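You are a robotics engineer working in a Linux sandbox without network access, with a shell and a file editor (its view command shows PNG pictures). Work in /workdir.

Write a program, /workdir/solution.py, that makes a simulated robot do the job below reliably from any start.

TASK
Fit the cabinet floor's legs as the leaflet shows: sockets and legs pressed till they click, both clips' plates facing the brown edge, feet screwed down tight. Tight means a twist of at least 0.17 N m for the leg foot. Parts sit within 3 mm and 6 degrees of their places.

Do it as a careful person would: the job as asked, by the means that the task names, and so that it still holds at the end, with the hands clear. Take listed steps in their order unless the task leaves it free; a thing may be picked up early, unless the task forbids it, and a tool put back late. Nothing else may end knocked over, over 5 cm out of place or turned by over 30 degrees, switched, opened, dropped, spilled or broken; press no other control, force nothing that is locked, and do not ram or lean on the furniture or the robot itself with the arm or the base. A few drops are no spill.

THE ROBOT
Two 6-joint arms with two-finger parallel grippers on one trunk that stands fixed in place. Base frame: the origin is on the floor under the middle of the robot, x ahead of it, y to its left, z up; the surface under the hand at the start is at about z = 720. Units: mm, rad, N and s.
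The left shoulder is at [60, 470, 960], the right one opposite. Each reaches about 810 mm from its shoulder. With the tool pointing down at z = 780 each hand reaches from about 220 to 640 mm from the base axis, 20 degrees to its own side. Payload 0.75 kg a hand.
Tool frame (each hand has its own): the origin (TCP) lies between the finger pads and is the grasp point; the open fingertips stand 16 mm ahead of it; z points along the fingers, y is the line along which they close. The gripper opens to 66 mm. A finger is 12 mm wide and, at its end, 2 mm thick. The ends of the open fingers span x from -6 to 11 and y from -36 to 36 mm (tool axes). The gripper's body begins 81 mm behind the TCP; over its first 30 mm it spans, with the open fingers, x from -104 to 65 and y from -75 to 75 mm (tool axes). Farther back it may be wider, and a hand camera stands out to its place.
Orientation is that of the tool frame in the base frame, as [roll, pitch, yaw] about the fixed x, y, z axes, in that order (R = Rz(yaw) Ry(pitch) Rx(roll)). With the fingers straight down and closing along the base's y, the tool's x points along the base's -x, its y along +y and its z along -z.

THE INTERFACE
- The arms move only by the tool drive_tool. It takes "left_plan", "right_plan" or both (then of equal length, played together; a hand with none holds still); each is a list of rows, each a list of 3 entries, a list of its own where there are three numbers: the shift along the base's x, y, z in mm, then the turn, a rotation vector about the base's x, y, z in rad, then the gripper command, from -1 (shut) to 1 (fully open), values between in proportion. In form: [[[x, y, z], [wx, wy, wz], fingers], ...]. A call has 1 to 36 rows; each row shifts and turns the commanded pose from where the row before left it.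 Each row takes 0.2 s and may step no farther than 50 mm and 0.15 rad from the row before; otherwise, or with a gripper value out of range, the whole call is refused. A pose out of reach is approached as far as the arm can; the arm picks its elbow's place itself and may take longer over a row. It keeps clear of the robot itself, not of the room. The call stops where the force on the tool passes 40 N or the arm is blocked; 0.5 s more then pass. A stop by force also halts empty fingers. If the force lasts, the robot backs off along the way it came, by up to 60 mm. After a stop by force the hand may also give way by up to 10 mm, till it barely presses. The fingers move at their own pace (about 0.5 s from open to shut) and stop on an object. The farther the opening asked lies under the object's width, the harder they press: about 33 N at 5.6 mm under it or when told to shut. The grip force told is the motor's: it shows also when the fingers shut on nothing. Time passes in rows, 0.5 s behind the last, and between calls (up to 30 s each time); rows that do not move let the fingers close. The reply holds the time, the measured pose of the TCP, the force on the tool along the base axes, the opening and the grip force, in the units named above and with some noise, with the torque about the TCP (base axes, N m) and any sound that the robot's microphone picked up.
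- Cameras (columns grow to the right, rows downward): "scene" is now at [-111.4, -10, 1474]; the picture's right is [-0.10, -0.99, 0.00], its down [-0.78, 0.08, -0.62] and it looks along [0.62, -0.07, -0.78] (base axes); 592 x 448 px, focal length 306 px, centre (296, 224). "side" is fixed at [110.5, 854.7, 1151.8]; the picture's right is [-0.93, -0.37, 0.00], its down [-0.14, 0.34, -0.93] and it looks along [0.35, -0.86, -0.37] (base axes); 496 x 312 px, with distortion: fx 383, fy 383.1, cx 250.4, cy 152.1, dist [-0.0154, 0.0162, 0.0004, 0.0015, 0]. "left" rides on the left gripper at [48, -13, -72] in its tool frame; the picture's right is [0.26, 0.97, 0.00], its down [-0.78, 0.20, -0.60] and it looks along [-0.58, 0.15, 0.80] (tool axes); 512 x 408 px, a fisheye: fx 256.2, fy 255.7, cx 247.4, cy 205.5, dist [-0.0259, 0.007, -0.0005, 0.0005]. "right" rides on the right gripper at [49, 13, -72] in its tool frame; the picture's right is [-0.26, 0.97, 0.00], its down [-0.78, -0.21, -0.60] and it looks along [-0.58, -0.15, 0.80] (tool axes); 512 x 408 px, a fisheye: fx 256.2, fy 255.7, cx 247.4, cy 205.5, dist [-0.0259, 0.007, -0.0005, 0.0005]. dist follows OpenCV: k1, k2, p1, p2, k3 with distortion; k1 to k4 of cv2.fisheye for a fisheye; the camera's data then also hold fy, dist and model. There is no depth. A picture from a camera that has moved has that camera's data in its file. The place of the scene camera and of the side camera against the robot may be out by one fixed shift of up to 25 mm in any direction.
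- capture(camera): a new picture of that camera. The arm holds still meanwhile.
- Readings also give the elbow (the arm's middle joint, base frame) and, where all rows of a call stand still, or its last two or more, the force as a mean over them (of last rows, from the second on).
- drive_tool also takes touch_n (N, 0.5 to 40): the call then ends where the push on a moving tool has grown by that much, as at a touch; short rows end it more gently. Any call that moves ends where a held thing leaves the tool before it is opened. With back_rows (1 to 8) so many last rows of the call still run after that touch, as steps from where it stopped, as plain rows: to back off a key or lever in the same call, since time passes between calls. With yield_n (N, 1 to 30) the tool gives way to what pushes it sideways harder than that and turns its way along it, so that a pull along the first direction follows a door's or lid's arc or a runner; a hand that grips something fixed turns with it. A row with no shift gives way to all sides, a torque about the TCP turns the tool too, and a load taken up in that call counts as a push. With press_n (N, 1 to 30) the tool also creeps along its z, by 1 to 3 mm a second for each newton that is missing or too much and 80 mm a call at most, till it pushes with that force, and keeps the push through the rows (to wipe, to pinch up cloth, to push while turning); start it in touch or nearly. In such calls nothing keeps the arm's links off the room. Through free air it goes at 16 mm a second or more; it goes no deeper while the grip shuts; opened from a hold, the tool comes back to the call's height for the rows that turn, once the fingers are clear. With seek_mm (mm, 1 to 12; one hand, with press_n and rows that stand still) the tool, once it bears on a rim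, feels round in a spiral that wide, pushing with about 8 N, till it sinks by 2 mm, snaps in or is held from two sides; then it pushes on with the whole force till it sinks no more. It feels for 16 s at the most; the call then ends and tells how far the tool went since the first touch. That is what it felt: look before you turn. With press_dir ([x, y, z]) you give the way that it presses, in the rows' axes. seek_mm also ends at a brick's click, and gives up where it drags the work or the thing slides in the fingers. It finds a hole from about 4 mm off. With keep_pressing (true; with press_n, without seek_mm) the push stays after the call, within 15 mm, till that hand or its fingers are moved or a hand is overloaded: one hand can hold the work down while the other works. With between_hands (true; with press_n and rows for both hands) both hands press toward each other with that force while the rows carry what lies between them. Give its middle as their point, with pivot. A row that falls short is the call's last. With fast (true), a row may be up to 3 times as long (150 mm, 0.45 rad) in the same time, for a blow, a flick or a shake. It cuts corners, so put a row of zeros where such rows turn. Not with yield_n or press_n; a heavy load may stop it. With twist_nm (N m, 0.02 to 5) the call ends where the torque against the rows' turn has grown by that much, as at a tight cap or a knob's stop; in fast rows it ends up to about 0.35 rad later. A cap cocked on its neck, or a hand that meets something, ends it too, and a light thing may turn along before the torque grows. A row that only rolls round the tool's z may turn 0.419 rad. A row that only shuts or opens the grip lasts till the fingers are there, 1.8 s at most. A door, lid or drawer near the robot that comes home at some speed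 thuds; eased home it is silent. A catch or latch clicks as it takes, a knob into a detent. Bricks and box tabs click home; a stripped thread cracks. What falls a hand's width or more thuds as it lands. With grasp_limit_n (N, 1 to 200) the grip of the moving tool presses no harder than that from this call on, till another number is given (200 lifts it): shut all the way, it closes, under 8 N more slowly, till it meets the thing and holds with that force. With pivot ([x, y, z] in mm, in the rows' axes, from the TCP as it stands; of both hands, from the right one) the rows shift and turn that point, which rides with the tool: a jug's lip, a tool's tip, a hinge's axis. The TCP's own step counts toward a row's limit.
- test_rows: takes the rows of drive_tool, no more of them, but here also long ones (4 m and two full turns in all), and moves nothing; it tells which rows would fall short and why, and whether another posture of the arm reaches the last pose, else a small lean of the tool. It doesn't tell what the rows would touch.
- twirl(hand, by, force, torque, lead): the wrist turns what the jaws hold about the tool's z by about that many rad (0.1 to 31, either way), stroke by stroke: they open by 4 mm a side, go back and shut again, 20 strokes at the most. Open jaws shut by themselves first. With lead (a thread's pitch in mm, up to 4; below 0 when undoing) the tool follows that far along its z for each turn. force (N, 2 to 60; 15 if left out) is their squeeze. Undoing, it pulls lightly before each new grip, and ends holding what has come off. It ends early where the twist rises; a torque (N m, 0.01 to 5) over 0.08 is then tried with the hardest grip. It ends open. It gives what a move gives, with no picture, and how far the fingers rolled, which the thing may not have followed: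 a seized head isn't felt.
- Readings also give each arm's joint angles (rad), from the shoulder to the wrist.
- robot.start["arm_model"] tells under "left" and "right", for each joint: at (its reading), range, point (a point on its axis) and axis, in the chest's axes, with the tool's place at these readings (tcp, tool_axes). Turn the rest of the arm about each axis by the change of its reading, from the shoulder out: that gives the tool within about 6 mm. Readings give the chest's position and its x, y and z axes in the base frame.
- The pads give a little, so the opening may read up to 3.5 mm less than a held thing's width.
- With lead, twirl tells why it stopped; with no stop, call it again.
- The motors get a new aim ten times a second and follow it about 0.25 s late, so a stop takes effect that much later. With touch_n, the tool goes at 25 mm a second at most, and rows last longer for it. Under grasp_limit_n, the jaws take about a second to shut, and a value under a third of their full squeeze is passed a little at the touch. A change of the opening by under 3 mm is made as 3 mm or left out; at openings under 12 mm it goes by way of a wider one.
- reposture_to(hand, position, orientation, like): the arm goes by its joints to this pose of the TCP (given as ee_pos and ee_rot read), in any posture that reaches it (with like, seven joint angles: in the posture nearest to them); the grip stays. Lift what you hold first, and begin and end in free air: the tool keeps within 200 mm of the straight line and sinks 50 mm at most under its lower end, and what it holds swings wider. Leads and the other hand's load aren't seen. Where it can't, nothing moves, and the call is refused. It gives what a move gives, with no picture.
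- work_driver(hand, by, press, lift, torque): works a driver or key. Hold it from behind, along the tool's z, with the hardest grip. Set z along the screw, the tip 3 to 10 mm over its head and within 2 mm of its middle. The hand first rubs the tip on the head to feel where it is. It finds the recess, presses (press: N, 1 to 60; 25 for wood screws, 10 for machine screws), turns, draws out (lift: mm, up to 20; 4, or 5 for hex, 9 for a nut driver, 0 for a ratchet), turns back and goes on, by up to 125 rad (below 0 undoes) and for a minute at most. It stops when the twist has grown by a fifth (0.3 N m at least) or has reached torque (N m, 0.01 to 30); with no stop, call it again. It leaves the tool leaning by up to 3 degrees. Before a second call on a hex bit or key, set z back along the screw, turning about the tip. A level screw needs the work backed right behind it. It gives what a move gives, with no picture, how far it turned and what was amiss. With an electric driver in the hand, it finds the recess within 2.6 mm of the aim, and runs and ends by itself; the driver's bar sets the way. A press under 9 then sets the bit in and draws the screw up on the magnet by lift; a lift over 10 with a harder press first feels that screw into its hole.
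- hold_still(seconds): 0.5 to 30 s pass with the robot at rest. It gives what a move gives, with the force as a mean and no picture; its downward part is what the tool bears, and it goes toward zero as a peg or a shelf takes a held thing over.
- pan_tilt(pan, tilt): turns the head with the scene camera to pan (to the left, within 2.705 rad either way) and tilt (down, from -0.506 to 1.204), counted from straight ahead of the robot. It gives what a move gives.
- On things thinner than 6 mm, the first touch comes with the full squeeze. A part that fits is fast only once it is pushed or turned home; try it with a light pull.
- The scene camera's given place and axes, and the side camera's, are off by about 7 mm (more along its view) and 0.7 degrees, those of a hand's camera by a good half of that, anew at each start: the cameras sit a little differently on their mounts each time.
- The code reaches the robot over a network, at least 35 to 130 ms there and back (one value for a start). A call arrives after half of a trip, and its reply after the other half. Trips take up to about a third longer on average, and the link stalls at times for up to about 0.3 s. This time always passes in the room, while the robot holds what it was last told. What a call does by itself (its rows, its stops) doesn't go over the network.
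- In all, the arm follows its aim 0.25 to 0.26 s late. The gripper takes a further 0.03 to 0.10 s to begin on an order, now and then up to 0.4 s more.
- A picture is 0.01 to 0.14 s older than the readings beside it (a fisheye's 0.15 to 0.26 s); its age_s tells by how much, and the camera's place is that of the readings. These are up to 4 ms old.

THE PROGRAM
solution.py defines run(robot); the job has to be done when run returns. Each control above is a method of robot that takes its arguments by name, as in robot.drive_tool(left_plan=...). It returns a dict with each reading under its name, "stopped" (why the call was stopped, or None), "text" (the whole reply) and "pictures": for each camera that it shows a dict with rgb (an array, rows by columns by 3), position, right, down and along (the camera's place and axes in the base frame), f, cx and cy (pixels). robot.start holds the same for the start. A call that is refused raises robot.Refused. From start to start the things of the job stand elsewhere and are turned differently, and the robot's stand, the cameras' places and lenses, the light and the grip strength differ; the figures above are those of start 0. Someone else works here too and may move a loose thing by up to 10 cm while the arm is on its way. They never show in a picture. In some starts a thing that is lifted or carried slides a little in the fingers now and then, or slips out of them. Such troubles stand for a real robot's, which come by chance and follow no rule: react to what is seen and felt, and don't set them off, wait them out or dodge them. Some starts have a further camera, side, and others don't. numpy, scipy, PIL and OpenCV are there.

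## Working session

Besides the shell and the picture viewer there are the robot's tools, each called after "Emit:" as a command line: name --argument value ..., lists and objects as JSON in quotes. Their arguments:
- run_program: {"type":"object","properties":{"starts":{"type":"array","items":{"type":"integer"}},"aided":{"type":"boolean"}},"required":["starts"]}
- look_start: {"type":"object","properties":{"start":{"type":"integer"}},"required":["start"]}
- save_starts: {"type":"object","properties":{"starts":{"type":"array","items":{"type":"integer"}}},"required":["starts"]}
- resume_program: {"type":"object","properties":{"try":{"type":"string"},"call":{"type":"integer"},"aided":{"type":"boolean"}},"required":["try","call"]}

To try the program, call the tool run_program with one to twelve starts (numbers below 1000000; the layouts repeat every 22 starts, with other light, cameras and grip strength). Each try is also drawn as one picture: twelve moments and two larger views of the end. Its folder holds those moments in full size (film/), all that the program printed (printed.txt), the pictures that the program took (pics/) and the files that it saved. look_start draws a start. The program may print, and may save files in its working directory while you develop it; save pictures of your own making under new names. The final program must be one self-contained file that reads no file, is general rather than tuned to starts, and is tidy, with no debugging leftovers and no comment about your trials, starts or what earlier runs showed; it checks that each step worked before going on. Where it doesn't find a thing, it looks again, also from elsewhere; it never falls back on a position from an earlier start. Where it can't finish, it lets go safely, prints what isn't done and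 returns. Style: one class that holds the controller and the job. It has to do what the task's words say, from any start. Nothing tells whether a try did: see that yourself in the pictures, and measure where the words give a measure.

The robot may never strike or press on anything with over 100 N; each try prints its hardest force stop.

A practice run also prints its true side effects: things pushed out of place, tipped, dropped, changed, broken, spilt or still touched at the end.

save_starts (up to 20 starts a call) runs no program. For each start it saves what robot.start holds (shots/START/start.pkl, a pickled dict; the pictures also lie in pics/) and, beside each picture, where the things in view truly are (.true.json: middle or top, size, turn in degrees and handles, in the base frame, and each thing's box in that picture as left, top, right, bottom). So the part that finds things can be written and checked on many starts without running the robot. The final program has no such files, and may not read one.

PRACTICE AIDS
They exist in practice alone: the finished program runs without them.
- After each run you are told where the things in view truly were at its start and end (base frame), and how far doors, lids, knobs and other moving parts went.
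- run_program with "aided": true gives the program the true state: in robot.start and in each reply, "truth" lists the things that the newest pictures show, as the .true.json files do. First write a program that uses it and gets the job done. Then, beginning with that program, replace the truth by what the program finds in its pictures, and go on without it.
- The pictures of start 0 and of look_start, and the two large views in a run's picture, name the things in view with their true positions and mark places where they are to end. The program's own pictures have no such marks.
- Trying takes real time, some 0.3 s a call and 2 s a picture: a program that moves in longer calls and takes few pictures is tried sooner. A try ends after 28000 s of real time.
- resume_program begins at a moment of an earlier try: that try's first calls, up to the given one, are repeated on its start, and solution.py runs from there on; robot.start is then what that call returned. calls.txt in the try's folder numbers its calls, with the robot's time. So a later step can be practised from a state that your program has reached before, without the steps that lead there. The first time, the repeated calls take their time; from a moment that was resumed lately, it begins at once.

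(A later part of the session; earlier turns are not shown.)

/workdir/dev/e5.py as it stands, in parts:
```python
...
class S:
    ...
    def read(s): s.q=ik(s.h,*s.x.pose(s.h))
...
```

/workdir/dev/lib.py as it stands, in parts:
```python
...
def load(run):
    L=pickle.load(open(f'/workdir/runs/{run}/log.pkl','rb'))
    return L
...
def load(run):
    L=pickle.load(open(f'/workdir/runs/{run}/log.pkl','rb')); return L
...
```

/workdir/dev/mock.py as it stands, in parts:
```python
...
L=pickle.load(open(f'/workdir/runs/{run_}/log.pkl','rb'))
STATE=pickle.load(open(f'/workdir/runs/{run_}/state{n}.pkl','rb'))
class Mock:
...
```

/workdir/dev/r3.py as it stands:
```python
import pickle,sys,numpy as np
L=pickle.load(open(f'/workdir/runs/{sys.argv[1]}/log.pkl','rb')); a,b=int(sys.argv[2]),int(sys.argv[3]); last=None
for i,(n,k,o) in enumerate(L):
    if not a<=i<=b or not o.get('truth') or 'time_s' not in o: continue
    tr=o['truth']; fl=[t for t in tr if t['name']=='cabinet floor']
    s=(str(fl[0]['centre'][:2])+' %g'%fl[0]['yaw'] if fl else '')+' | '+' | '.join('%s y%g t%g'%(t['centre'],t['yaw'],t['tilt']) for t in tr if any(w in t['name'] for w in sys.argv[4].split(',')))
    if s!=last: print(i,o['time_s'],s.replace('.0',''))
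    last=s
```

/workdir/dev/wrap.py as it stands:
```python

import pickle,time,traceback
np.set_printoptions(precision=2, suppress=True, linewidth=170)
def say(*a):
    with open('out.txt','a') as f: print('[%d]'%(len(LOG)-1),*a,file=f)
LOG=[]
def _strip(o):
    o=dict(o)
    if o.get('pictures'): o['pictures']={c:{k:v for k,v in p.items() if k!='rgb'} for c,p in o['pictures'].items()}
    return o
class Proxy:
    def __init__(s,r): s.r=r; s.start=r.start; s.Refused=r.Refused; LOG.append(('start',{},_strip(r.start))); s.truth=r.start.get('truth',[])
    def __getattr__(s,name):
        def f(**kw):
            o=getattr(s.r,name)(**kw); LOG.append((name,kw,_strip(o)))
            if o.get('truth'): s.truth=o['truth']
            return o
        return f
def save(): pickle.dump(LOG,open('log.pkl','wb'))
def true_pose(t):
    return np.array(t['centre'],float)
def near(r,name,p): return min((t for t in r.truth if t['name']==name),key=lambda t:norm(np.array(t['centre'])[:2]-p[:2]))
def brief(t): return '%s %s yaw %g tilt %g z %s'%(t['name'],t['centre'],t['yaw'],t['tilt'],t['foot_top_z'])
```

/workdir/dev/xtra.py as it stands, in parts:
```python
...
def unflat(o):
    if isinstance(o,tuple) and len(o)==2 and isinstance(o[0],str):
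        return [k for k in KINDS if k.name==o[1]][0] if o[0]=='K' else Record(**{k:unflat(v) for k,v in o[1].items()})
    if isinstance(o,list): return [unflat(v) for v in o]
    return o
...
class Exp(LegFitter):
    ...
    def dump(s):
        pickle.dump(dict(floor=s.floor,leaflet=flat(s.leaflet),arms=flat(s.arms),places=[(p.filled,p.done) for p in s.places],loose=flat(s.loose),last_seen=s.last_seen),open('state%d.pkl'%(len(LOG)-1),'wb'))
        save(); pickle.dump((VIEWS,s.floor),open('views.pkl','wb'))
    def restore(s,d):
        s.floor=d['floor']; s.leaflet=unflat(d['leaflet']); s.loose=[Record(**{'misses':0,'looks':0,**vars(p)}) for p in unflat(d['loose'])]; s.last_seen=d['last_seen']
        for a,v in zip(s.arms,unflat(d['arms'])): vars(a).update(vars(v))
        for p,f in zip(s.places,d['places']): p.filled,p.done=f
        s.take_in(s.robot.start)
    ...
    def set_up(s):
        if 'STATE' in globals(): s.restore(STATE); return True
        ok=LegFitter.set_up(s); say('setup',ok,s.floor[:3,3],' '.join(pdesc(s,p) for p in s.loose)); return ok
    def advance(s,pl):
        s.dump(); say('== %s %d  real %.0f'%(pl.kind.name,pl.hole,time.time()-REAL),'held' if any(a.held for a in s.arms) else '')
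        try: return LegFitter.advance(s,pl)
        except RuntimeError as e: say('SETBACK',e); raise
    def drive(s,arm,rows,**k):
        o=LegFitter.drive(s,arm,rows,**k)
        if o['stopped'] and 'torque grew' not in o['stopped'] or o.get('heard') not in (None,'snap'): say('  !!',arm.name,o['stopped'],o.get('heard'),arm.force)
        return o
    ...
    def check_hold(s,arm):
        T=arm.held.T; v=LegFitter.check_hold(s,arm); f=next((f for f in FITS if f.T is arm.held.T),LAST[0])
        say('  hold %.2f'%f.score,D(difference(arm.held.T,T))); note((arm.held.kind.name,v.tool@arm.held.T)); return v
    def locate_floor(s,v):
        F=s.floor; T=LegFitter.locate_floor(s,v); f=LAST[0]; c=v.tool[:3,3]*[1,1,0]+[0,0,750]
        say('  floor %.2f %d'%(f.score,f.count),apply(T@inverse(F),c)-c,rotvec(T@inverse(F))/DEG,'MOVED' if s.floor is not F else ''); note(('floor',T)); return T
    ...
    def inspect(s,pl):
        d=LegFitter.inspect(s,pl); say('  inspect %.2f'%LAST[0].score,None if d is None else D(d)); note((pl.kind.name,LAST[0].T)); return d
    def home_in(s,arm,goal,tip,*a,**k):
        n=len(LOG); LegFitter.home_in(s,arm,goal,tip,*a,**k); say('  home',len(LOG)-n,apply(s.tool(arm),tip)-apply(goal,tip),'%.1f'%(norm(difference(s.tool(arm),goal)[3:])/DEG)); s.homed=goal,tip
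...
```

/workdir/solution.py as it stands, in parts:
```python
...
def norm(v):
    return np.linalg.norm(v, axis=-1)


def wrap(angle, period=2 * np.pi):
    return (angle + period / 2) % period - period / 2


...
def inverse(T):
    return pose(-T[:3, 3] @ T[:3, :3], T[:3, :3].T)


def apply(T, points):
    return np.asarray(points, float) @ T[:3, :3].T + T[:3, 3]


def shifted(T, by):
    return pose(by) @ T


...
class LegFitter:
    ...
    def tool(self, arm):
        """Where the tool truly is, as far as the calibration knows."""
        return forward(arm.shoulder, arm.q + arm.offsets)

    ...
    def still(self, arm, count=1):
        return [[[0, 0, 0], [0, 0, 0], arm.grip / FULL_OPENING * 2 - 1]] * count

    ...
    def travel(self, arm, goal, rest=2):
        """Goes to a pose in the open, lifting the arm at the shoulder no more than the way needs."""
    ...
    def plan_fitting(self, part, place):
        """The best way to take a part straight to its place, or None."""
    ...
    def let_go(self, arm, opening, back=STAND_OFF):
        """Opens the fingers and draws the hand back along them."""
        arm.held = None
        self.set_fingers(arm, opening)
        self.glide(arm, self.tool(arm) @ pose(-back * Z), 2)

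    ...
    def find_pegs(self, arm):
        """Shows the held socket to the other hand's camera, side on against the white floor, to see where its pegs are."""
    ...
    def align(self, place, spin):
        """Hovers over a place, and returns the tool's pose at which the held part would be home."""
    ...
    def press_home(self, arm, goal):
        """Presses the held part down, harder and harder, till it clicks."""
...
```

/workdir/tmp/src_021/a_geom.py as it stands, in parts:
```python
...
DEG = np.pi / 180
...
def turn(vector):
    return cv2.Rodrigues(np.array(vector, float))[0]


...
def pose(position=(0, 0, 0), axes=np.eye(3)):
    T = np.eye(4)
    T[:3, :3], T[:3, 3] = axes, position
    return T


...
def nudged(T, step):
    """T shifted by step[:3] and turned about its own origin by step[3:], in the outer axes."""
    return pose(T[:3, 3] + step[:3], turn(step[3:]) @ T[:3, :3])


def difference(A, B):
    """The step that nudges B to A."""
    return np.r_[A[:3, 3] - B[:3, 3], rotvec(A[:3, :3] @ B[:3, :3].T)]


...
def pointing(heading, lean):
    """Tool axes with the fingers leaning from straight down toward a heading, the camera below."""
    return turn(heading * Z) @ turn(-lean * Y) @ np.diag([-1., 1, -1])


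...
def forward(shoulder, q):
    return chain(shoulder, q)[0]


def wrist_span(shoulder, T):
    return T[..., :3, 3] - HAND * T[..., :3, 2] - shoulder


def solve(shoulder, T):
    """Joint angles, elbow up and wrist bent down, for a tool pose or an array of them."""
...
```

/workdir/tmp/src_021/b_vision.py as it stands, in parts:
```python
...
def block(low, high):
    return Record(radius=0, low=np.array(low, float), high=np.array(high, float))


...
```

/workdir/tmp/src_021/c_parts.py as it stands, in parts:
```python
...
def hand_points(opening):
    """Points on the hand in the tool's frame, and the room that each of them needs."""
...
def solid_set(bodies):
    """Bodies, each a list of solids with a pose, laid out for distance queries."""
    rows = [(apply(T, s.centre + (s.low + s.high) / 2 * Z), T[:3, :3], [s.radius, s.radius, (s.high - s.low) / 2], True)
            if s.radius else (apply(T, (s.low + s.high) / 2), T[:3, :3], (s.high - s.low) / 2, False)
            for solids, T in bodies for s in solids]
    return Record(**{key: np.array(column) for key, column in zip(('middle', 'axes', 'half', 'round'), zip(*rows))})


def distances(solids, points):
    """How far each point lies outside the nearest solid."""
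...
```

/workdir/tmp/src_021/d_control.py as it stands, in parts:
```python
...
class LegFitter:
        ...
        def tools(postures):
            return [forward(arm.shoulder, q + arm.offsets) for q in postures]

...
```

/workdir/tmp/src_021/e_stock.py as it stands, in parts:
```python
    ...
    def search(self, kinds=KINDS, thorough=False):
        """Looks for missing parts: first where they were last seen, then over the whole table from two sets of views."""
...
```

View /workdir/tmp/a.png

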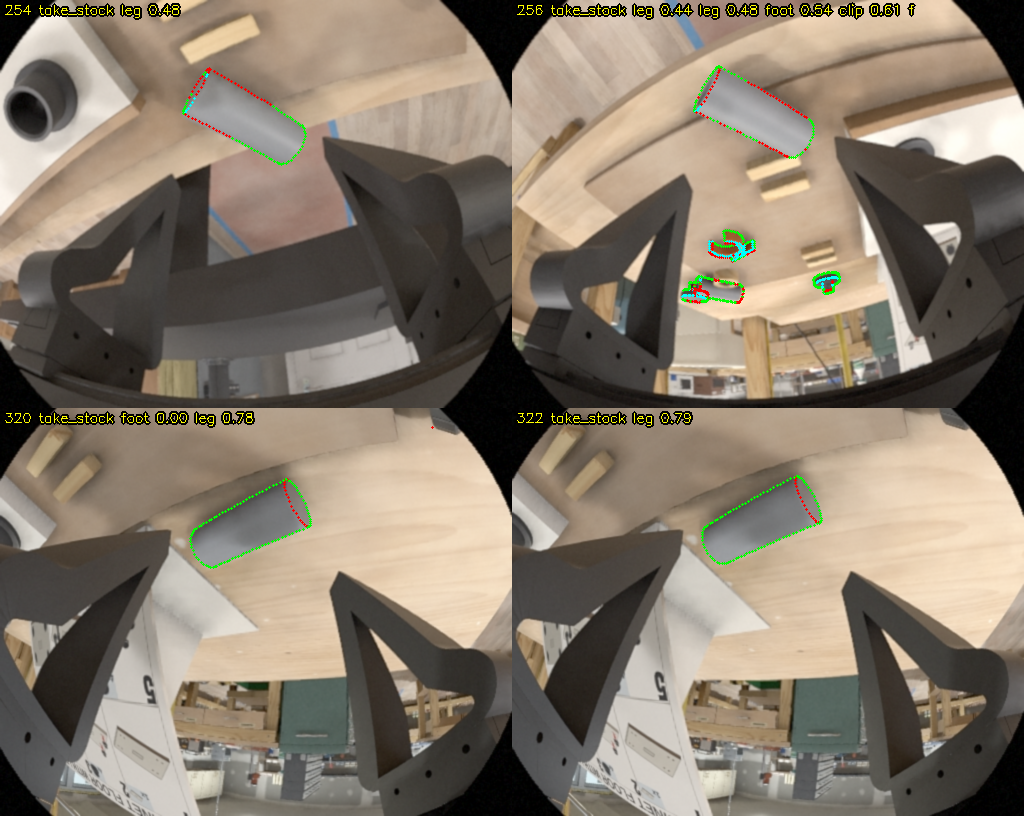

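```bash
cd /workdir
grep -a '^\[[0-9]*\] ==' runs/021_start12/out.txt | head -8; sed -n 1,30p runs/021_start12/out.txt | cut -c1-170 | tail -28; cat dev/s1.py
```

```text
[67] == socket 3  real 254 
[73] == socket 3  real 268 held
[152] == socket 3  real 780 
[161] == socket 3  real 805 held
[203] == socket 3  real 1084 held
[205] == socket 3  real 1093 held
[207] == socket 3  real 1101 held
[209] == socket 3  real 1110 held
[67] setup True [520.68  -6.19 749.79] socket(-129 344 -0 t1 h-0 q1.9 k0.0) foot(-179 152 -11 t6 h-0 q2.0 k0.0) leg(4 240 -1 t91 h-133 q1.6 k1.8) clip(-131 257 -14 t1 h-1
[67] == socket 3  real 254 
[67]   next 1.1s right cost 1.7 socket(89 -307 0 t1 h-0 q1.8 k0.0) lean 30 op 60 -> goal [  68. -140.    7.] tilt 0 tool head 45 lean 30
[73]   pick True score 0.73 [ 0.68  0.09 -0.43  0.3  -0.8  -0.01] 39.9
[73] == socket 3  real 268 held
[74]   hold 0.80 [ 1.13  0.1   0.16 -0.3   0.79  0.18]
[77]   pegs spin -19.9 doubt 1.3 merit 9.2 rival -4.2 score 0.59 True [ 2.2 -0.6  0.2]
[79]   pegs spin 0.7 doubt 1.0 merit 10.2 rival -2.7 score 0.54 True [ 2.4 -0.5 -0.1]
[80]   insert head 64 lean 31 strain 0.1
[83]   hold 0.82 [-0.18 -0.1   0.73  0.12 -1.73 -0.07]
[83]   floor 0.90 69 [-0.48  0.85  0.22] [ 0.07 -0.12  0.08] 
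[85]   hold 0.81 [ 0.    0.01 -0.04  0.05 -0.05 -0.03]
[85]   floor 0.93 60 [ 0.88  1.03 -0.41] [0.2  0.37 0.3 ] 
[89]   home 4 [ 0.33 -0.29 -0.02] 0.2
[90]   sink 7 [1.81 1.14 1.42] F [-2.  -2.1  8.2]
[91]   sink 3 [2.19 1.53 1.31] F [-5.9 -3.7 12.6]
[92]   push 0 [ 0.79  1.59 12.79] F [-3.5 -2.2  0.2] 
[94]   hold 0.78 [ 0.11 -0.01 -0.08  0.04  0.88 -0.01]
[94]   floor 0.95 63 [-0.2   0.79 -0.14] [0.05 0.1  0.1 ] 
[96]   hold 0.81 [-0.03  0.   -0.01  0.09 -0.02 -0.16]
[96]   floor 0.90 67 [ 0.58  0.87 -0.56] [0.12 0.29 0.15] 
[98]   home 2 [-0.43 -0.25  1.32] 0.4
[99]   sink 7 [1.89 0.8  0.33] F [-5.4 -1.8  1.8]
[100]   sink 3 [2.87 0.95 0.26] F [-5.2 -4.3  6.3]
[101]   push 0 [ 2.15  0.54 13.59] F [-2.7 -0.1 -0.8] 
[103]   hold 0.81 [-0.05 -0.02  0.02  0.11 -0.44 -0.06]
[103]   floor 0.92 64 [1.84 1.45 0.36] [0.02 0.02 0.74] 
[108]   home 5 [-0.47  0.1   0.32] 0.2
import sys,re
run=sys.argv[1]; kinds=sys.argv[2]
for s in sys.argv[3:]:
    cur=None; line=''
    for l in open(f'/workdir/runs/{run}_start{s}/out.txt'):
        m=re.match(r'\[(\d+)\]\s+(.*)',l)
        if not m: continue
        i,t=m.groups(); t=re.sub(r'\s+',' ',t).replace('[ ','[').replace(' ]',']')
        if t.startswith('=='): cur=t.split()[1:3]
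        if not cur or cur[0] not in kinds: continue
        v=lambda k=0:[float(x) for x in re.findall(r'\[([^\]]*)\]',t)[k].split()]
        if t.startswith('insert '): print(f'S{s} [{i}]',*cur,t[7:])
        if t.startswith('home'): line='   [%s] n%s (%.1f %.1f %.1f)'%(i,t.split()[1],*v())
        if t.startswith('sink'): line+=' > (%.1f %.1f %.1f)F%.0f'%(*v(),v(1)[2])
        if t.startswith('push 0') and line or t.startswith('inserted') and line: print(line,'IN' if t.startswith('ins') else ''); line=''
        if t.startswith('push') and 'snap' in t: print('      snap',t.split()[1])
        if t.startswith('push 34') and 'snap' not in t: print('      NOSNAP',t)
```

```bash
cd /workdir; cat > dev/mk.sh <<'E'
#!/bin/bash
# mk.sh experiment.py [state.pkl ...]
cd /workdir
cat src/[a-z]_*.py dev/wrap.py dev/xtra.py dev/$1 > solution.py
shift
if [ -n "$1" ]; then python3 -c "
import sys
print('STATES=[pickle.loads(b) for b in %r]'%[open(f,'rb').read() for f in sys.argv[1:]])" "$@" >> solution.py; fi
python3 -m py_compile solution.py
E
python3 - <<'E'
import re
p='/workdir/dev/xtra.py'; s=open(p).read()
s=s.replace("""        if 'STATE' in globals(): s.restore(STATE); return True
""","""        if 'STATES' in globals(): s.restore(min(STATES,key=lambda d:sum(norm(a.q-v.q) for a,v in zip(s.arms,unflat(d['arms']))))); return True
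""")
open(p,'w').write(s)
p='/workdir/dev/mock.py'; s=open(p).read()
s=s.replace("STATE=pickle.load(open(f'/workdir/runs/{run_}/state{n}.pkl','rb'))","STATES=[pickle.load(open(f'/workdir/runs/{run_}/state{n}.pkl','rb'))]")
open(p,'w').write(s)
E
cat > dev/seek1.py <<'E'
def tr(J,p): return [(t['name'][:11],t['centre'],t['yaw'],t['tilt']) for t in J.robot.truth if t['name']=='cabinet floor' or ('socket' in t['name'] and norm(t['centre']-p)<30)]
def main(r,J):
    J.set_up(); offs=[(2,1),(-1.5,1.5),(0,-2.5),(1.5,-1.5)]
    for pl,off in zip([J.places[k] for k in (0,2,1,3)],offs):
        arm,kind=pl.arm,pl.kind
        while not arm.held: J.advance(pl)
        J.find_pegs(arm); route=J.plan_fitting(arm.held,pl); spin=inverse(J.floor@pl.local)@route.goal
        J.travel(arm,shifted(J.floor@pl.local@spin@inverse(arm.held.T),(kind.entry+24)*Z),0)
        goal=J.align(pl,spin); tip=apply(arm.held.T,kind.skin[:,2].min()*Z)
        J.home_in(arm,shifted(goal,[*off,kind.entry+2.5]),tip); J.dump()
        where=lambda:apply(J.tool(arm),tip)-apply(goal,tip)-kind.entry*Z
        say('off',off,where(),tr(J,goal[:3,3])); t0=LOG[-1][2]['time_s']
        o=J.drive(arm,J.still(arm,3),press_n=12,seek_mm=4,press_dir=[0,0,-1]); arm.lead=np.zeros(6)
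        say('seek',where(),o['time_s']-t0,arm.force,[l for l in o['text'].split('\n') if not l.startswith(('left_','right_','chest','head p','time'))],tr(J,goal[:3,3]))
        J.locate_floor(J.check_hold(arm))
        o=J.drive(arm,J.still(arm,3)); say('rest',where(),arm.force)
        if where()[2]>-2.5: say('blocked'); break
        ok=J.press_home(arm,goal); say('home',ok,tr(J,goal[:3,3]))
        if not ok: break
        pl.filled=pl.done=True; J.let_go(arm,arm.held.width+13); J.inspect(pl)
E
dev/mk.sh seek1.py runs/021_start12/state73.pkl
```

```text
(no output)
```

Emit:
resume_program --try "021_start12" --call 73 --aided true

```text
start 12: the program ran to its end; ended at 354 s after 72 calls; force stops 0; side effects: leg socket0 is still touched; picture: runs/022_start12/film.png
truly, at the start (base frame, mm): toe-kick clip middle [378.0, 249.0, 739.0], turned -108.0 degrees; toe-kick clip middle [385.0, -299.0, 739.0], turned 11.0 degrees; leg socket middle [694.0, 241.0, 738.0], turned 37.0 degrees; cabinet leg middle [518.0, 227.0, 748.0], turned -132.0 degrees; leg foot middle [336.0, 144.0, 735.0], turned -24.0 degrees; leg socket middle [533.0, -496.0, 737.0], turned -87.0 degrees; cabinet leg middle [638.0, -475.0, 742.0], turned -90.0 degrees; leg foot middle [378.0, -428.0, 747.0], turned -7.0 degrees; leg socket middle [387.0, 333.0, 749.0], turned 152.0 degrees; cabinet leg middle [630.0, 373.0, 748.0], turned -136.0 degrees; leg foot middle [500.0, 462.0, 735.0], turned 46.0 degrees; leg socket middle [603.0, -318.0, 749.0], turned 71.0 degrees; cabinet leg middle [419.0, -504.0, 736.0], turned 145.0 degrees; leg foot middle [652.0, -393.0, 747.0], turned -98.0 degrees; cabinet floor middle [510.0, -10.0, 741.0], turned -90.0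 degrees; cabinet legs kit board middle [510.0, -10.0, 734.0], turned -90.0 degrees
truly, at the end (base frame, mm): toe-kick clip middle [378.0, 249.0, 739.0], turned -108.0 degrees; toe-kick clip middle [385.0, -299.0, 739.0], turned 11.0 degrees; leg socket middle [577.0, 129.0, 757.0], turned 91.0 degrees; cabinet leg middle [518.0, 227.0, 748.0], turned -133.0 degrees; leg foot middle [336.0, 144.0, 735.0], turned -24.0 degrees; leg socket middle [533.0, -496.0, 737.0], turned -87.0 degrees; cabinet leg middle [638.0, -475.0, 742.0], turned -90.0 degrees; leg foot middle [378.0, -428.0, 747.0], turned -7.0 degrees; leg socket middle [387.0, 333.0, 749.0], turned 152.0 degrees; cabinet leg middle [630.0, 373.0, 748.0], turned -136.0 degrees; leg foot middle [500.0, 462.0, 735.0], turned 46.0 degrees; leg socket middle [583.0, -151.0, 757.0], turned 91.0 degrees; cabinet leg middle [419.0, -504.0, 736.0], turned 145.0 degrees; leg foot middle [652.0, -393.0, 747.0], turned -98.0 degrees; cabinet floor middle [507.0, -12.0, 741.0], turned -89.0 degrees; cabinet legs kit board middle [510.0, -10.0, 734.0], turned -90.0 degrees
```

```bash
cd /workdir; cut -c1-420 runs/022_start12/out.txt
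```

```text
[1]   hold 0.80 [ 1.13  0.1   0.14 -0.33  0.82  0.2 ]
[4]   pegs spin -19.4 doubt 1.2 merit 9.3 rival -4.1 score 0.58 True [ 2.  -0.6  0.5]
[6]   pegs spin -0.1 doubt 1.0 merit 10.5 rival -2.9 score 0.54 True [ 2.  -0.7  0.3]
[10]   hold 0.83 [-0.17 -0.1   0.71  0.13 -1.7  -0.07]
[10]   floor 0.91 69 [-0.44  0.93  0.17] [0.1  0.06 0.25] 
[12]   hold 0.82 [-0.03  0.02 -0.    0.1  -0.06 -0.06]
[12]   floor 0.93 65 [ 0.93  1.2  -0.5 ] [0.15 0.47 0.18] 
[14]   home 2 [ 0.24  0.43 -0.96] 0.2
[14] off (2, 1) [2.24 1.43 1.54] [('leg socket', [586.0, -148.0, 768.0], 94.0, 1), ('cabinet flo', [510.0, -10.0, 741.0], -90.0, 0)]
[15]   !! right stopped in row 3 (right hand): it sank and bears again, or is held from two sides; the commanded pose is now the measured one None [-1.2  0.5  3.5]
[15] seek [ 1.8   1.57 -4.76] 8.700000000000017 [-1.2  0.5  3.5] ["right joints allow a turn about the tool's z of: [4.014, -2.094]", 'the right tool went since the first touch: [-0.4, -1.1, -6.4]', 'stopped in row 3 (right hand): it sank and bears again, or is held from two sides; the commanded pose is now the measured one'] [('leg socket', [586.0, -149.0, 761.0], 90.0, 2), ('cabinet flo', [511.0, -9.0, 741.0], -90.
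[16]   hold 0.77 [ 0.25 -0.01 -0.35  0.15  2.19 -0.1 ]
[16]   floor 0.93 56 [1.62 2.16 0.5 ] [0.06 0.03 0.57] 
[17] rest [ 1.74  1.63 -4.63] [ 1.1 -0.5  0.5]
[19]   push 6 [0.78 0.07 6.02] F [1.5 2.7 5.6] 
[20]   push 11 [ 0.77 -0.2   6.04] F [ 1.6  3.2 14.2] 
[21]   push 16 [ 0.53 -0.58  5.75] F [ 5.1  4.8 18.6] 
[22]   push 21 [ 0.3  -1.12  5.45] F [ 6.6  4.3 21.5] 
[23]   push 26 [-0.39 -1.9   2.89] F [ 9.6  8.1 19.3] 
[24]   push 30 [-0.79 -1.93  0.78] F [ 8.4  7.  31. ] snap
[25]   push 0 [-0.82 -1.43  0.43] F [ 3.   4.5 -1.9] 
[25] home True [('leg socket', [584.0, -151.0, 757.0], 91.0, 0), ('cabinet flo', [509.0, -11.0, 741.0], -89.0, 0)]
[28]   floor 0.95 226 [ 1.26  0.24 -0.13] [0.09 0.13 0.8 ] MOVED
[28]   inspect 0.86 [-0.07 -0.2   0.16 -0.01 -0.24  0.01]
[28] == socket 2  real 259 
[28]   next 0.8s left cost 2.1 socket(-123 347 -0 t1 h-1 q1.9 k0.0) lean 30 op 60 -> goal [ 68. 140.   7.] tilt 0 tool head -44 lean 30
[39]   pick False score 0.74 [ 0.06 -1.24 -0.69 -0.42 -0.23  0.  ] 60.4
[39] == socket 2  real 280 
[39]   examine socket(-123 345 -1 t0 h-1 q0.5 k0.0) 0
[41]   -> socket(-123 346 -1 t1 h0 q1.9 k0.0)
[41]   next 0.8s left cost 3.9 socket(184 251 -14 t3 h-0 q1.9 k0.0) lean 40 op 60 -> goal [ 68. 140.   7.] tilt 0 tool head -59 lean 40
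[48]   pick True score 0.86 [-1.   -1.04  0.81 -1.61 -0.57  0.05] 40.5
[49]   hold 0.80 [ 2.33  0.06 -1.33  0.09 -0.33 -0.07]
[52]   pegs spin -49.9 doubt 0.9 merit 7.8 rival -3.1 score 0.65 True [ 0.8  1.2 -1.5]
[56]   hold 0.78 [ 0.07  0.01 -0.04  0.02 -0.01 -0.01]
[56]   floor 0.92 39 [-1.12 -1.45  0.38] [-0.07 -0.   -0.06] 
[60]   home 4 [-0.16  0.6  -1.14] 0.2
[60] off (-1.5, 1.5) [-1.66  2.1   1.36] [('leg socket', [578.0, 131.0, 768.0], 91.0, 0), ('cabinet flo', [509.0, -11.0, 741.0], -89.0, 0)]
[61]   !! left stopped in row 3 (left hand): it sank and bears again, or is held from two sides; the commanded pose is now the measured one snap [-2.4  0.8  3.7]
[61] seek [  1.53  -1.67 -10.42] 17.399999999999977 [-2.4  0.8  3.7] ["left joints allow a turn about the tool's z of: [4.538, -1.396]", 'the left tool went since the first touch: [1.3, -1.7, -7.2]', 'heard: snap', 'stopped in row 3 (left hand): it sank and bears again, or is held from two sides; the commanded pose is now the measured one'] [('leg socket', [580.0, 127.0, 757.0], 91.0, 2), ('cabinet flo', [508.0, -13.
[62]   hold 0.79 [ 0.21 -0.09 -0.95 -0.06  2.41 -0.07]
[62]   floor 0.91 33 [ 1.11 -1.34 -0.77] [-0.12 -0.14 -0.18] 
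[63] rest [  1.38  -1.67 -10.33] [ 0.1 -1.   1.5]
[65]   push 6 [ 0.22 -0.79  0.11] F [ 3.1 -2.8  7.3] 
[66]   push 11 [ 0.18 -0.87  0.  ] F [ 2.7 -1.4 14.4] 
[67]   push 16 [ 0.18 -0.79 -0.1 ] F [ 6.7 -5.9 18.6] 
[68]   push 21 [ 0.07 -0.8  -0.21] F [ 5.8 -4.4 21. ] 
[69]   push 26 [-0.07 -0.67 -0.32] F [ 8.4 -5.3 25.3] 
[70]   push 30 [-0.1  -0.67 -0.23] F [ 9.3 -5.2 29.5] 
[71]   push 34 [-0.13 -0.63 -0.33] F [12.  -8.1 33. ] 
[72]   push 0 [-1.91 -0.   -0.2 ] F [-0.1 -0.1 -1.2] 
[72] home False [('leg socket', [577.0, 129.0, 757.0], 91.0, 0), ('cabinet flo', [507.0, -12.0, 741.0], -89.0, 0)]
```

```bash
cd /workdir; python3 dev/s1.py 021 leg,clip,foot 0 2 3 4 5 7 9 | awk '/^S/{h=$0;next} /snap/{printf " %s",$2; next} {printf "\n%s %s", substr(h,1,14) substr(h,index(h,"lean"),8), $0; h="                      "}' | sed 's/   */ /g' | cut -c1-150
```

```text
S0 [209] leg 3lean 50 [217] n3 (-0.4 -0.3 0.1) > (-0.0 -0.5 -2.5)F2 > (0.1 -0.3 -6.4)F1 IN 21
S0 [234] leg 1lean 70 [240] n3 (0.2 -0.1 0.1) > (0.5 0.3 -4.1)F1 IN 21
S0 [259] leg 2lean 50 [269] n7 (0.6 -0.1 -0.7) > (0.6 -0.6 -3.2)F0 IN 16
S0 [286] leg 0lean 55 [294] n5 (-0.2 0.0 0.1) > (0.6 -0.4 -4.0)F0 IN 16
S0 [313] clip lean 0 s [319] n3 (-0.3 -0.0 -0.8) > (-0.3 0.1 -4.9)F2 IN
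S0 [338] clip lean 0 s [347] n4 (0.3 -0.6 -0.8) > (0.5 -0.5 -3.3)F1 IN
S0 [365] foot lean 0 s [376] n6 (-0.6 -0.5 -1.2) > (-0.7 -1.3 -3.6)F9 IN
S0 [465] foot lean 20 [471] n3 (0.1 -0.5 0.2) > (-0.3 -0.5 -4.1)F4 IN
S0 [560] foot lean 20 [570] n7 (0.4 -0.6 0.4) > (0.4 -0.1 -3.3)F4 IN
S0 [660] foot lean 20 [668] n5 (0.3 0.2 0.7) > (0.1 0.2 -3.4)F3 IN
S2 [265] leg 3lean 55 [270] n2 (-0.4 -0.3 0.6) > (-0.1 0.3 -2.1)F1 > (0.9 0.5 -5.0)F1 IN 16
S2 [306] leg 1lean 55 [314] n5 (-0.2 0.5 0.0) > (0.5 0.2 -4.0)F1 IN 21
S2 [348] leg 2lean 50 [358] n7 (0.7 0.8 0.7) > (-0.3 0.2 -3.5)F1 IN 16
S2 [393] leg 0lean 45 [401] n3 (-0.6 -0.1 -1.0) > (0.5 0.5 -4.4)F0 IN 21
S2 [439] clip lean 20 [446] n2 (-0.1 0.5 -1.3) > (-0.3 0.2 -4.3)F1 IN
S3 [334] leg 3lean 55 [346] n7 (-0.4 -1.6 -0.8) > (0.9 0.6 -1.7)F2 > (1.4 0.3 -2.0)F6 > (2.3 0.4 -2.0)F7 
 [355] n3 (0.4 0.3 -0.9) > (0.8 0.2 -2.6)F1 > (1.3 0.4 -2.7)F3 > (2.0 0.4 -2.4)F7 
 [366] n5 (-0.1 -0.4 -1.2) > (0.2 0.3 -2.5)F3 > (1.6 0.1 -2.2)F8 > (2.8 0.2 -2.1)F8 
 [379] n7 (-0.5 0.0 -1.0) > (0.9 -0.1 -2.3)F2 > (1.2 -0.1 -6.9)F2 IN 21
S3 [417] leg 1lean 45 [422] n2 (-0.4 0.0 -0.2) > (-0.4 0.2 -5.2)F1 IN 21
S3 [444] leg 2lean 45 [451] n2 (0.4 -0.2 -0.2) > (0.4 0.7 -4.0)F2 IN 21
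S3 [491] leg 0lean 50 [497] n3 (-0.4 0.4 -0.2) > (-0.1 0.3 -3.5)F2 IN 16
S3 [517] clip lean 0 s [528] n5 (-0.2 0.2 -0.4) > (-0.2 0.3 -4.5)F2 IN
S3 [552] clip lean 0 s [559] n2 (0.2 0.4 0.3) > (0.3 -0.0 -1.0)F6 > (-0.2 0.2 -6.4)F0 IN
S3 [581] foot lean 30 [587] n1 (0.1 -0.2 1.0) > (-0.8 -0.7 -2.7)F3 IN
S3 [950] foot lean 20 [957] n4 (-0.3 -0.1 -0.2) > (0.2 -0.3 -4.2)F4 IN
S3 [1111] footlean 20 [1123] n7 (1.0 -0.5 0.9) > (1.7 0.1 -2.9)F9 IN
S4 [247] leg 3lean 50 [256] n6 (0.7 -0.3 0.0) > (0.5 -0.2 -4.2)F1 IN 16
S4 [274] leg 1lean 50 [282] n4 (0.1 0.1 -0.6) > (0.1 1.1 -4.8)F1 IN 16
S4 [301] leg 2lean 60 [309] n3 (-0.2 0.2 0.6) > (0.5 -0.3 -2.4)F3 > (0.8 -0.2 -2.4)F6 > (1.3 -0.3 -2.6)F7 IN 16
S4 [342] leg 0lean 45 [351] n6 (-0.4 0.2 -0.9) > (0.2 0.7 -4.2)F0 IN 21
S4 [368] clip lean 0 s [372] n1 (0.2 -0.2 -1.1) > (-0.5 0.2 -5.6)F1 IN
S4 [407] clip lean 0 s [413] n3 (-0.1 -0.0 0.2) > (0.6 -0.2 -0.4)F10 > (1.1 -0.2 -0.7)F12 
 [421] n3 (-0.4 0.1 -0.2) > (0.2 0.5 -4.6)F1 IN
S4 [441] foot lean 20 [448] n4 (-0.3 -0.6 0.3) > (0.3 -0.5 -2.4)F5 > (1.2 -0.4 -2.5)F6 > (2.4 -0.1 -2.6)F12 IN
S4 [544] foot lean 10 [550] n3 (-0.2 0.1 -0.9) > (-0.2 0.2 -3.6)F7 IN
S4 [630] foot lean 10 [639] n6 (0.3 -0.1 1.1) > (0.3 0.5 -2.1)F0 > (0.3 -0.1 -3.4)F6 IN
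S4 [754] foot lean 0 s [761] n2 (0.4 -0.1 0.4) > (0.3 0.2 -3.6)F2 IN
S5 [350] leg 3lean 60 [359] n4 (0.1 0.1 -0.4) > (0.7 0.5 -2.2)F2 > (1.8 0.8 -2.3)F6 > (2.8 1.1 -2.2)F8 
 [368] n3 (-0.3 -0.0 -0.4) > (0.5 0.3 -2.8)F2 IN 16
S5 [421] leg 1lean 50 [428] n4 (-0.0 -0.5 -0.1) > (-0.1 -0.2 -2.9)F3 IN 26
S5 [451] leg 2lean 55 [461] n5 (0.2 -0.3 0.5) > (0.2 -0.3 -4.3)F0 IN 21
S5 [494] leg 0lean 55 [503] n4 (0.2 -0.2 -0.7) > (0.3 0.7 -3.6)F0 IN 16
S5 [537] clip lean 20 [552] n5 (0.5 0.1 -0.3) > (0.1 0.4 -1.1)F6 > (0.1 1.1 -1.7)F10 > (-0.3 0.7 -10.0)F-0 IN
S7 [262] leg 3lean 55 [267] n2 (0.1 -0.3 0.5) > (-0.1 0.5 -2.8)F-1 IN 16
S7 [287] leg 1lean 70 [297] n7 (-2.1 0.8 -0.3) > (-0.6 -0.0 -5.9)F0 IN 21
S7 [316] leg 2lean 45 [320] n1 (0.1 -0.5 -0.5) > (0.2 0.7 -4.8)F1 IN 26
S7 [340] leg 0lean 65 [348] n3 (-0.2 -0.5 0.5) > (0.3 0.3 -4.1)F1 IN 16
S7 [366] clip lean 0 s [378] n7 (-0.5 1.6 1.4) > (-0.5 1.2 0.1)F8 > (0.1 1.2 0.3)F15 
 [392] n7 (0.9 -1.2 -0.1) > (-0.9 -0.9 -5.2)F1 IN
S9 [250] leg 3lean 60 [261] n4 (-0.0 0.5 -0.1) > (0.2 0.2 -3.6)F1 IN 16
S9 [310] leg 1lean 55 [317] n2 (0.5 -0.1 1.0) > (0.6 0.0 -3.0)F2 IN 16
```

```bash
cd /workdir; cat > dev/u2.py <<'E'
import pickle,glob,numpy as np,sys
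for f in sorted(glob.glob(f'/workdir/runs/{sys.argv[1]}_start*/log.pkl')):
    L=pickle.load(open(f,'rb')); last=None; tools=[]
    for i,(n,k,o) in enumerate(L):
        if 'left_ee_pos' in o: tools=tools[-4:]+[np.array(o['left_ee_pos']),np.array(o['right_ee_pos'])]
        tr=o.get('truth')
        if not tr: continue
        if last:
            for t in tr:
                if 'board' in t['name']: continue
                same=[u for u in last if u['name']==t['name']]
                if len(same)!=sum(u['name']==t['name'] for u in tr): continue
                d=min(np.linalg.norm(np.subtract(u['centre'],t['centre'])) for u in same)
                if d>12 and min(np.linalg.norm(p-t['centre']) for p in tools)>60:
                    gone=[u['centre'] for u in same if min(np.linalg.norm(np.subtract(u['centre'],v['centre'])) for v in tr if v['name']==t['name'])>12]
                    print(f.split('/')[3],i,n,o.get('time_s'),t['name'],gone,'->',t['centre'],'hand at',round(min(np.linalg.norm(p-t['centre']) for p in tools)))
        last=tr
E
python3 dev/u2.py 021 | head -30;  python3 dev/u2.py 017 | head; python3 - <<'E'
import pickle
L=pickle.load(open('/workdir/runs/022_start12/log.pkl','rb')); print({k:v for k,v in L[15][2].items() if k not in('truth','text')}.keys())
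E
```

```text
021_start14 262 drive_tool 593.6 leg socket [[390.0, -12.0, 822.0]] -> [365.0, -41.0, 767.0] hand at 76
021_start14 312 drive_tool 713.5 leg socket [[521.0, 191.0, 757.0], [384.0, 187.0, 759.0]] -> [520.0, 193.0, 777.0] hand at 127
021_start14 312 drive_tool 713.5 cabinet floor [[452.0, 48.0, 741.0]] -> [450.0, 53.0, 753.0] hand at 149
021_start14 313 drive_tool 720.0 leg socket [[520.0, 193.0, 777.0], [525.0, -87.0, 760.0], [383.0, 191.0, 780.0], [389.0, -90.0, 760.0]] -> [510.0, 149.0, 772.0] hand at 120
021_start14 313 drive_tool 720.0 leg socket [[520.0, 193.0, 777.0], [525.0, -87.0, 760.0], [383.0, 191.0, 780.0], [389.0, -90.0, 760.0]] -> [627.0, -105.0, 756.0] hand at 312
021_start14 313 drive_tool 720.0 leg socket [[520.0, 193.0, 777.0], [525.0, -87.0, 760.0], [383.0, 191.0, 780.0], [389.0, -90.0, 760.0]] -> [505.0, -163.0, 774.0] hand at 290
021_start14 313 drive_tool 720.0 cabinet floor [[450.0, 53.0, 753.0]] -> [501.0, -9.0, 758.0] hand at 159
021_start14 315 drive_tool 722.6 leg socket [[510.0, 149.0, 772.0], [391.0, 93.0, 795.0]] -> [506.0, 150.0, 759.0] hand at 116
021_start14 317 drive_tool 724.5 leg socket [[507.0, 149.0, 759.0], [626.0, -105.0, 765.0], [386.0, 92.0, 769.0], [503.0, -163.0, 770.0]] -> [513.0, 129.0, 760.0] hand at 116
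021_start14 317 drive_tool 724.5 leg socket [[507.0, 149.0, 759.0], [626.0, -105.0, 765.0], [386.0, 92.0, 769.0], [503.0, -163.0, 770.0]] -> [641.0, -121.0, 764.0] hand at 314
021_start14 317 drive_tool 724.5 leg socket [[507.0, 149.0, 759.0], [626.0, -105.0, 765.0], [386.0, 92.0, 769.0], [503.0, -163.0, 770.0]] -> [520.0, -183.0, 771.0] hand at 293
021_start14 317 drive_tool 724.5 cabinet floor [[500.0, -10.0, 749.0]] -> [511.0, -29.0, 750.0] hand at 160
021_start14 329 drive_tool 744.6 leg socket [[510.0, 135.0, 759.0], [391.0, 78.0, 773.0]] -> [384.0, 76.0, 792.0] hand at 135
021_start14 329 drive_tool 744.6 cabinet floor [[506.0, -24.0, 749.0]] -> [502.0, -22.0, 761.0] hand at 159
021_start14 331 drive_tool 747.2 leg socket [[502.0, 136.0, 782.0], [632.0, -113.0, 771.0], [384.0, 76.0, 792.0], [511.0, -176.0, 772.0]] -> [607.0, -161.0, 767.0] hand at 287
021_start14 331 drive_tool 747.2 cabinet leg [[538.0, -297.0, 748.0]] -> [558.0, -309.0, 748.0] hand at 405
021_start14 331 drive_tool 747.2 leg socket [[502.0, 136.0, 782.0], [632.0, -113.0, 771.0], [384.0, 76.0, 792.0], [511.0, -176.0, 772.0]] -> [341.0, 2.0, 775.0] hand at 138
021_start14 331 drive_tool 747.2 leg socket [[502.0, 136.0, 782.0], [632.0, -113.0, 771.0], [384.0, 76.0, 792.0], [511.0, -176.0, 772.0]] -> [493.0, -236.0, 773.0] hand at 320
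021_start14 331 drive_tool 747.2 cabinet floor [[502.0, -22.0, 761.0]] -> [468.0, -85.0, 751.0] hand at 169
021_start14 332 drive_tool 749.0 leg socket [[453.0, 74.0, 764.0], [341.0, 2.0, 775.0], [493.0, -236.0, 773.0]] -> [341.0, 15.0, 795.0] hand at 131
021_start14 332 drive_tool 749.0 leg socket [[453.0, 74.0, 764.0], [341.0, 2.0, 775.0], [493.0, -236.0, 773.0]] -> [491.0, -224.0, 772.0] hand at 307
021_start14 332 drive_tool 749.0 cabinet floor [[468.0, -85.0, 751.0]] -> [467.0, -71.0, 763.0] hand at 154
021_start14 334 drive_tool 752.4 leg socket [[455.0, 87.0, 789.0], [605.0, -150.0, 771.0], [341.0, 15.0, 795.0], [491.0, -224.0, 772.0]] -> [601.0, -180.0, 768.0] hand at 285
021_start14 334 drive_tool 752.4 cabinet leg [[558.0, -309.0, 748.0]] -> [570.0, -312.0, 748.0] hand at 373
021_start14 334 drive_tool 752.4 leg socket [[455.0, 87.0, 789.0], [605.0, -150.0, 771.0], [341.0, 15.0, 795.0], [491.0, -224.0, 772.0]] -> [316.0, -55.0, 777.0] hand at 105
021_start14 334 drive_tool 752.4 leg socket [[455.0, 87.0, 789.0], [605.0, -150.0, 771.0], [341.0, 15.0, 795.0], [491.0, -224.0, 772.0]] -> [499.0, -270.0, 775.0] hand at 302
021_start14 334 drive_tool 752.4 cabinet floor [[467.0, -71.0, 763.0]] -> [454.0, -124.0, 752.0] hand at 157
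021_start6 195 drive_tool 440.4 leg socket [[446.0, 181.0, 758.0], [583.0, 180.0, 757.0]] -> [577.0, 185.0, 773.0] hand at 132
021_start6 196 drive_tool 443.9 leg socket [[441.0, 184.0, 774.0], [580.0, -95.0, 759.0], [577.0, 185.0, 773.0], [444.0, -97.0, 759.0]] -> [610.0, -136.0, 761.0] hand at 319
021_start6 196 drive_tool 443.9 leg socket [[441.0, 184.0, 774.0], [580.0, -95.0, 759.0], [577.0, 185.0, 773.0], [444.0, -97.0, 759.0]] -> [596.0, 143.0, 787.0] hand at 139
017_start1 539 drive_tool 837.3 toe-kick clip [[427.0, -193.0, 739.0]] -> [490.0, -199.0, 739.0] hand at 91
dict_keys(['stopped', 'time_s', 'left_ee_pos', 'left_ee_rot', 'left_ft_force', 'left_mean force', 'left_wrist_torque', 'left_opening', 'left_gripper_force', 'left_joint angles', 'left_elbow', 'right_ee_pos', 'right_ee_rot', 'right_ft_force', 'right_mean force', 'right_wrist_torque', 'right_opening', 'right_gripper_force', 'right_joint angles', 'right_elbow', "right joints allow a turn about the tool's z of", 'the right tool went since the first touch', 'chest position', 'chest axes', 'head pan, tilt', 'stopped in row 3 (right hand)', 'pictures'])
```

```bash
cd /workdir; awk -F'[][]' '$2>=178 && $2<=203' runs/021_start6/out.txt | cut -c1-150; python3 dev/r3.py 021_start6 184 197 socket | cut -c1-200; python3 dev/u2.py 021 | grep -v 'start14\|start6 \|start12' | head
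```

```text
[178]   pegs spin 9.1 doubt 1.2 merit 7.5 rival -1.8 score 0.72 True [ 0.3 -0.3 -0.6]
[179]   insert head -24 lean 20 strain 0.1
[182]   hold 0.78 [ 0.04  0.02  0.07  0.03 -0.23 -0.01]
[182]   floor 0.95 124 [-0.43 -0.58  0.35] [ 0.21 -0.19  0.13] 
[184]   home 2 [-0.06 -0.27 -0.3 ] 0.4
[185]   sink 7 [ 0.36 -0.14 -3.22] F [-2.8  1.9  6.9]
[185]   inserted 3.2
[187]   push 6 [0.48 0.3  6.34] F [ 1.8 -2.7  4.2] 
[188]   push 11 [0.09 0.76 5.25] F [ 4.7 -2.7  9.9] 
[189]   push 16 [-0.05  1.13  4.24] F [ 4.3 -3.3 15.3] 
[190]   push 21 [-1.48  1.24  1.23] F [ 6.8 -5.  15.2] 
[191]   push 26 [-1.13  1.31  0.84] F [ 6.1 -5.  23.6] 
[192]   push 30 [-1.1   1.38  0.65] F [ 6.3 -5.8 25.3] 
[193]   push 34 [-1.11  1.38  0.35] F [ 7.8 -5.1 26.5] 
[194]   push 0 [-1.23  1.22  0.34] F [ 0.3  0.4 -0.5] snap
[195]   put left cost 0.0 held lean 20 op 0 -> goal [-65.  80.  17.] tilt 0 tool head -24 lean 20
[197]   hold 0.79 [-0.66  0.02 -0.36 -0.02  0.52  0.01]
[200]   !! left None pop [ 0.7 20.5 -5.6]
[201]   !! left stopped in row 3 (left hand): the arm was blocked; the commanded pose is now the measured one None [ 0.8 -1.3  1. ]
184 421.8 [510, 40] -90 | [447, 179, 769] y-91 t1 | [583, -100, 757] y-90 t1 | [583, 180, 757] y90 t0 | [447, -100, 757] y90 t1
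185 423.9 [510, 40] -90 | [447, 180, 764] y-90 t1 | [583, -100, 757] y-90 t1 | [583, 180, 757] y90 t0 | [447, -100, 757] y90 t1
186 424.9 [510, 40] -90 | [448, 180, 764] y-90 t3 | [583, -100, 757] y-90 t1 | [583, 180, 757] y90 t0 | [447, -100, 757] y90 t1
187 426.4 [510, 40] -90 | [447, 180, 763] y-90 t1 | [583, -100, 757] y-90 t1 | [583, 180, 757] y90 t0 | [447, -100, 757] y90 t1
188 428.0 [510, 40] -90 | [447, 180, 762] y-90 t1 | [583, -100, 757] y-90 t1 | [583, 180, 757] y90 t0 | [447, -100, 757] y90 t1
189 429.5 [510, 40] -90 | [447, 181, 761] y-90 t1 | [583, -100, 757] y-90 t1 | [583, 180, 757] y90 t0 | [447, -100, 757] y90 t1
190 431.2 [510, 40] -90 | [446, 181, 758] y-90 t3 | [583, -100, 757] y-90 t1 | [583, 180, 757] y90 t0 | [447, -100, 757] y90 t1
193 435.9 [510, 40] -90 | [446, 181, 758] y-90 t2 | [583, -100, 757] y-90 t1 | [583, 180, 757] y90 t0 | [447, -100, 757] y90 t1
195 440.4 [505, 45] -89 | [441, 184, 774] y-89 t1 | [580, -95, 759] y-89 t3 | [577, 185, 773] y91 t3 | [444, -97, 759] y91 t4
196 443.9 [530, 1] -87 | [460, 136, 792] y-87 t1 | [610, -136, 761] y-87 t6 | [596, 143, 787] y93 t5 | [474, -143, 762] y93 t6
021_start7 117 drive_tool 311.4 leg socket [[294.0, -417.0, 738.0]] -> [333.0, -504.0, 737.0] hand at 124
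021_start8 173 drive_tool 405.5 leg socket [[363.0, 245.0, 749.0]] -> [345.0, 303.0, 749.0] hand at 102
021_start9 193 drive_tool 472.4 leg foot [[485.0, 277.0, 747.0]] -> [413.0, 270.0, 747.0] hand at 155
021_start9 233 drive_tool 556.9 cabinet leg [[660.0, -320.0, 778.0]] -> [745.0, -289.0, 738.0] hand at 112
```

```bash
cd /workdir; cat > dev/u3.py <<'E'
PARTS='abc'
exec(open('/workdir/dev/lib.py').read())
boxes = (((-20, -75, -105), (25, 75, -81)), ((44, -28, -92), (65, 28, -72)),((-108, -22, -143), (-62, 22, -101)), ((-60, -30, -140), (25, 30, -105)),((-35, -35, -235), (35, 35, -165)),((-20,-60,-81),(25,60,-20)))
SH={'left':np.array([60,470,960.]),'right':np.array([60,-470,960.])}
for s in (3,4,5):
    L=load(f'021_start{s}'); st=pickle.load(open(sorted(glob.glob(f'/workdir/runs/021_start{s}/state*.pkl'))[0],'rb'))
    off={a[1]['name']:a[1]['offsets'] for a in st['arms']}
    for i,(n,k,o) in enumerate(L):
        t=o.get('text','')
        if 'other arm' in t or "robot's body" in t:
            R={h:pose(o[h+'_ee_pos'],Rotation.from_euler('xyz',o[h+'_ee_rot']).as_matrix()) for h in SH}
            T={h:forward(SH[h],solve(SH[h],R[h])+off[h]) for h in SH}
            P=hand_points(60)[0]
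            if 'other arm' in t:
                def dist(T):
                    return min((distances(solid_set([([block(*b)],T[a])]),apply(T[c],P)).min() if norm(T[a][:3,3]-T[c][:3,3])<400 else 999,j,a) for j,b in enumerate(boxes) for a,c in (('left','right'),('right','left')) if norm(apply(T[a],np.mean(b,0))-apply(T[c],P).mean(0))<200)
                print(s,i,'BLOCK' if 'blocked' in t else 'short','true %.0f box %d %s'%dist(T),'read %.0f box %d %s'%dist(R))
            elif i%3==0:
                h='left' if 'left_plan' in k else 'right'; W=apply(R[h],P); j=W[:,0].argmin(); print(s,i,'body',W[j].round(),P[j],apply(T[h],P[j]).round())
E
python3 dev/u3.py | awk '!s[$3 $5 $7 $10 $4]++' | head -40
```

```text
3 225 short true -2 box 5 right read -5 box 5 right
3 708 body [ 142. -164.  979.] [ -35.  -35. -235.] [ 141. -165.  983.]
3 720 body [ 156. -182.  863.] [-108.   22. -143.] [ 152. -181.  867.]
3 723 body [ 155. -182.  863.] [-108.   22. -143.] [ 151. -181.  867.]
3 732 body [ 151. -193.  867.] [-108.   22. -143.] [ 147. -191.  870.]
3 735 body [ 150. -193.  867.] [-108.   22. -143.] [ 147. -191.  870.]
3 744 body [ 152. -193.  867.] [-108.   22. -143.] [ 148. -191.  870.]
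3 747 body [ 151. -193.  868.] [-108.   22. -143.] [ 148. -191.  871.]
4 109 short true 1 box 0 right read -1 box 0 right
5 212 short true -4 box 2 left read -3 box 3 left
5 224 short true -13 box 3 left read -7 box 3 left
5 226 BLOCK true -8 box 2 left read 0 box 2 left
5 232 short true -8 box 5 right read -5 box 3 left
5 234 BLOCK true -9 box 5 right read -8 box 5 right
5 240 short true -8 box 2 left read -12 box 3 left
5 242 BLOCK true -7 box 3 left read -5 box 3 left
5 250 BLOCK true -8 box 0 right read -7 box 0 right
5 258 BLOCK true -8 box 0 right read -6 box 0 right
5 264 short true -8 box 5 right read -8 box 3 left
5 266 BLOCK true -7 box 0 right read -7 box 0 right
5 381 body [ 170. -278.  849.] [-108.   22. -143.] [ 166. -277.  849.]
5 387 body [ 158. -264.  972.] [ -35.   35. -235.] [ 155. -264.  972.]
5 405 body [ 157. -261.  970.] [ -35.   35. -235.] [ 154. -261.  970.]
```

```bash
cd /workdir; cat > dev/body1.py <<'E'
import re
def main(r,J):
    arm=J.arms[1]; P=hand_points(60)[0]
    for lean,head in ((0,0),(30,20),(45,0)):
      for z in (735,800):
        for y in (-100,-200,-300,-400,-470,-540):
            A=pointing(head*DEG,lean*DEG)@turn(np.pi*Z)
            a,b=pose([430,y,z],A),pose([200,y,z],A)
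            qa=solve(arm.shoulder,a); poses=[forward(arm.shoulder,q) for q in np.linspace(arm.q,qa,9)]+[nudged(a,difference(b,a)*k/23) for k in range(1,24)]
            rows=[[d[:3].tolist(),d[3:].tolist(),1] for d in (difference(v,u) for u,v in zip(poses,poses[1:]))]
            o=r.test_rows(right_plan=rows); t=o['text']; m=re.search(r'row (\d+): ([^;]*)',t)
            if m:
                T=poses[int(m.group(1))]; W=apply(T,P); j=W[:,0].argmin(); d=apply(T,[[-108,22,-143],[-108,-22,-143],[-108,22,-101],[-108,-22,-101]])
                say(lean,z,y,m.group(0)[:50],'tcp x',T[0,3].round(),'dummy',d[d[:,0].argmin()].round(),'wrist',apply(T,[0,0,-200]).round(),'span',norm(wrist_span(arm.shoulder,T)).round())
            else: say(lean,z,y,t[:150].replace('\n',' '))
    say(t)
E
dev/mk.sh body1.py
```

```text
(no output)
```

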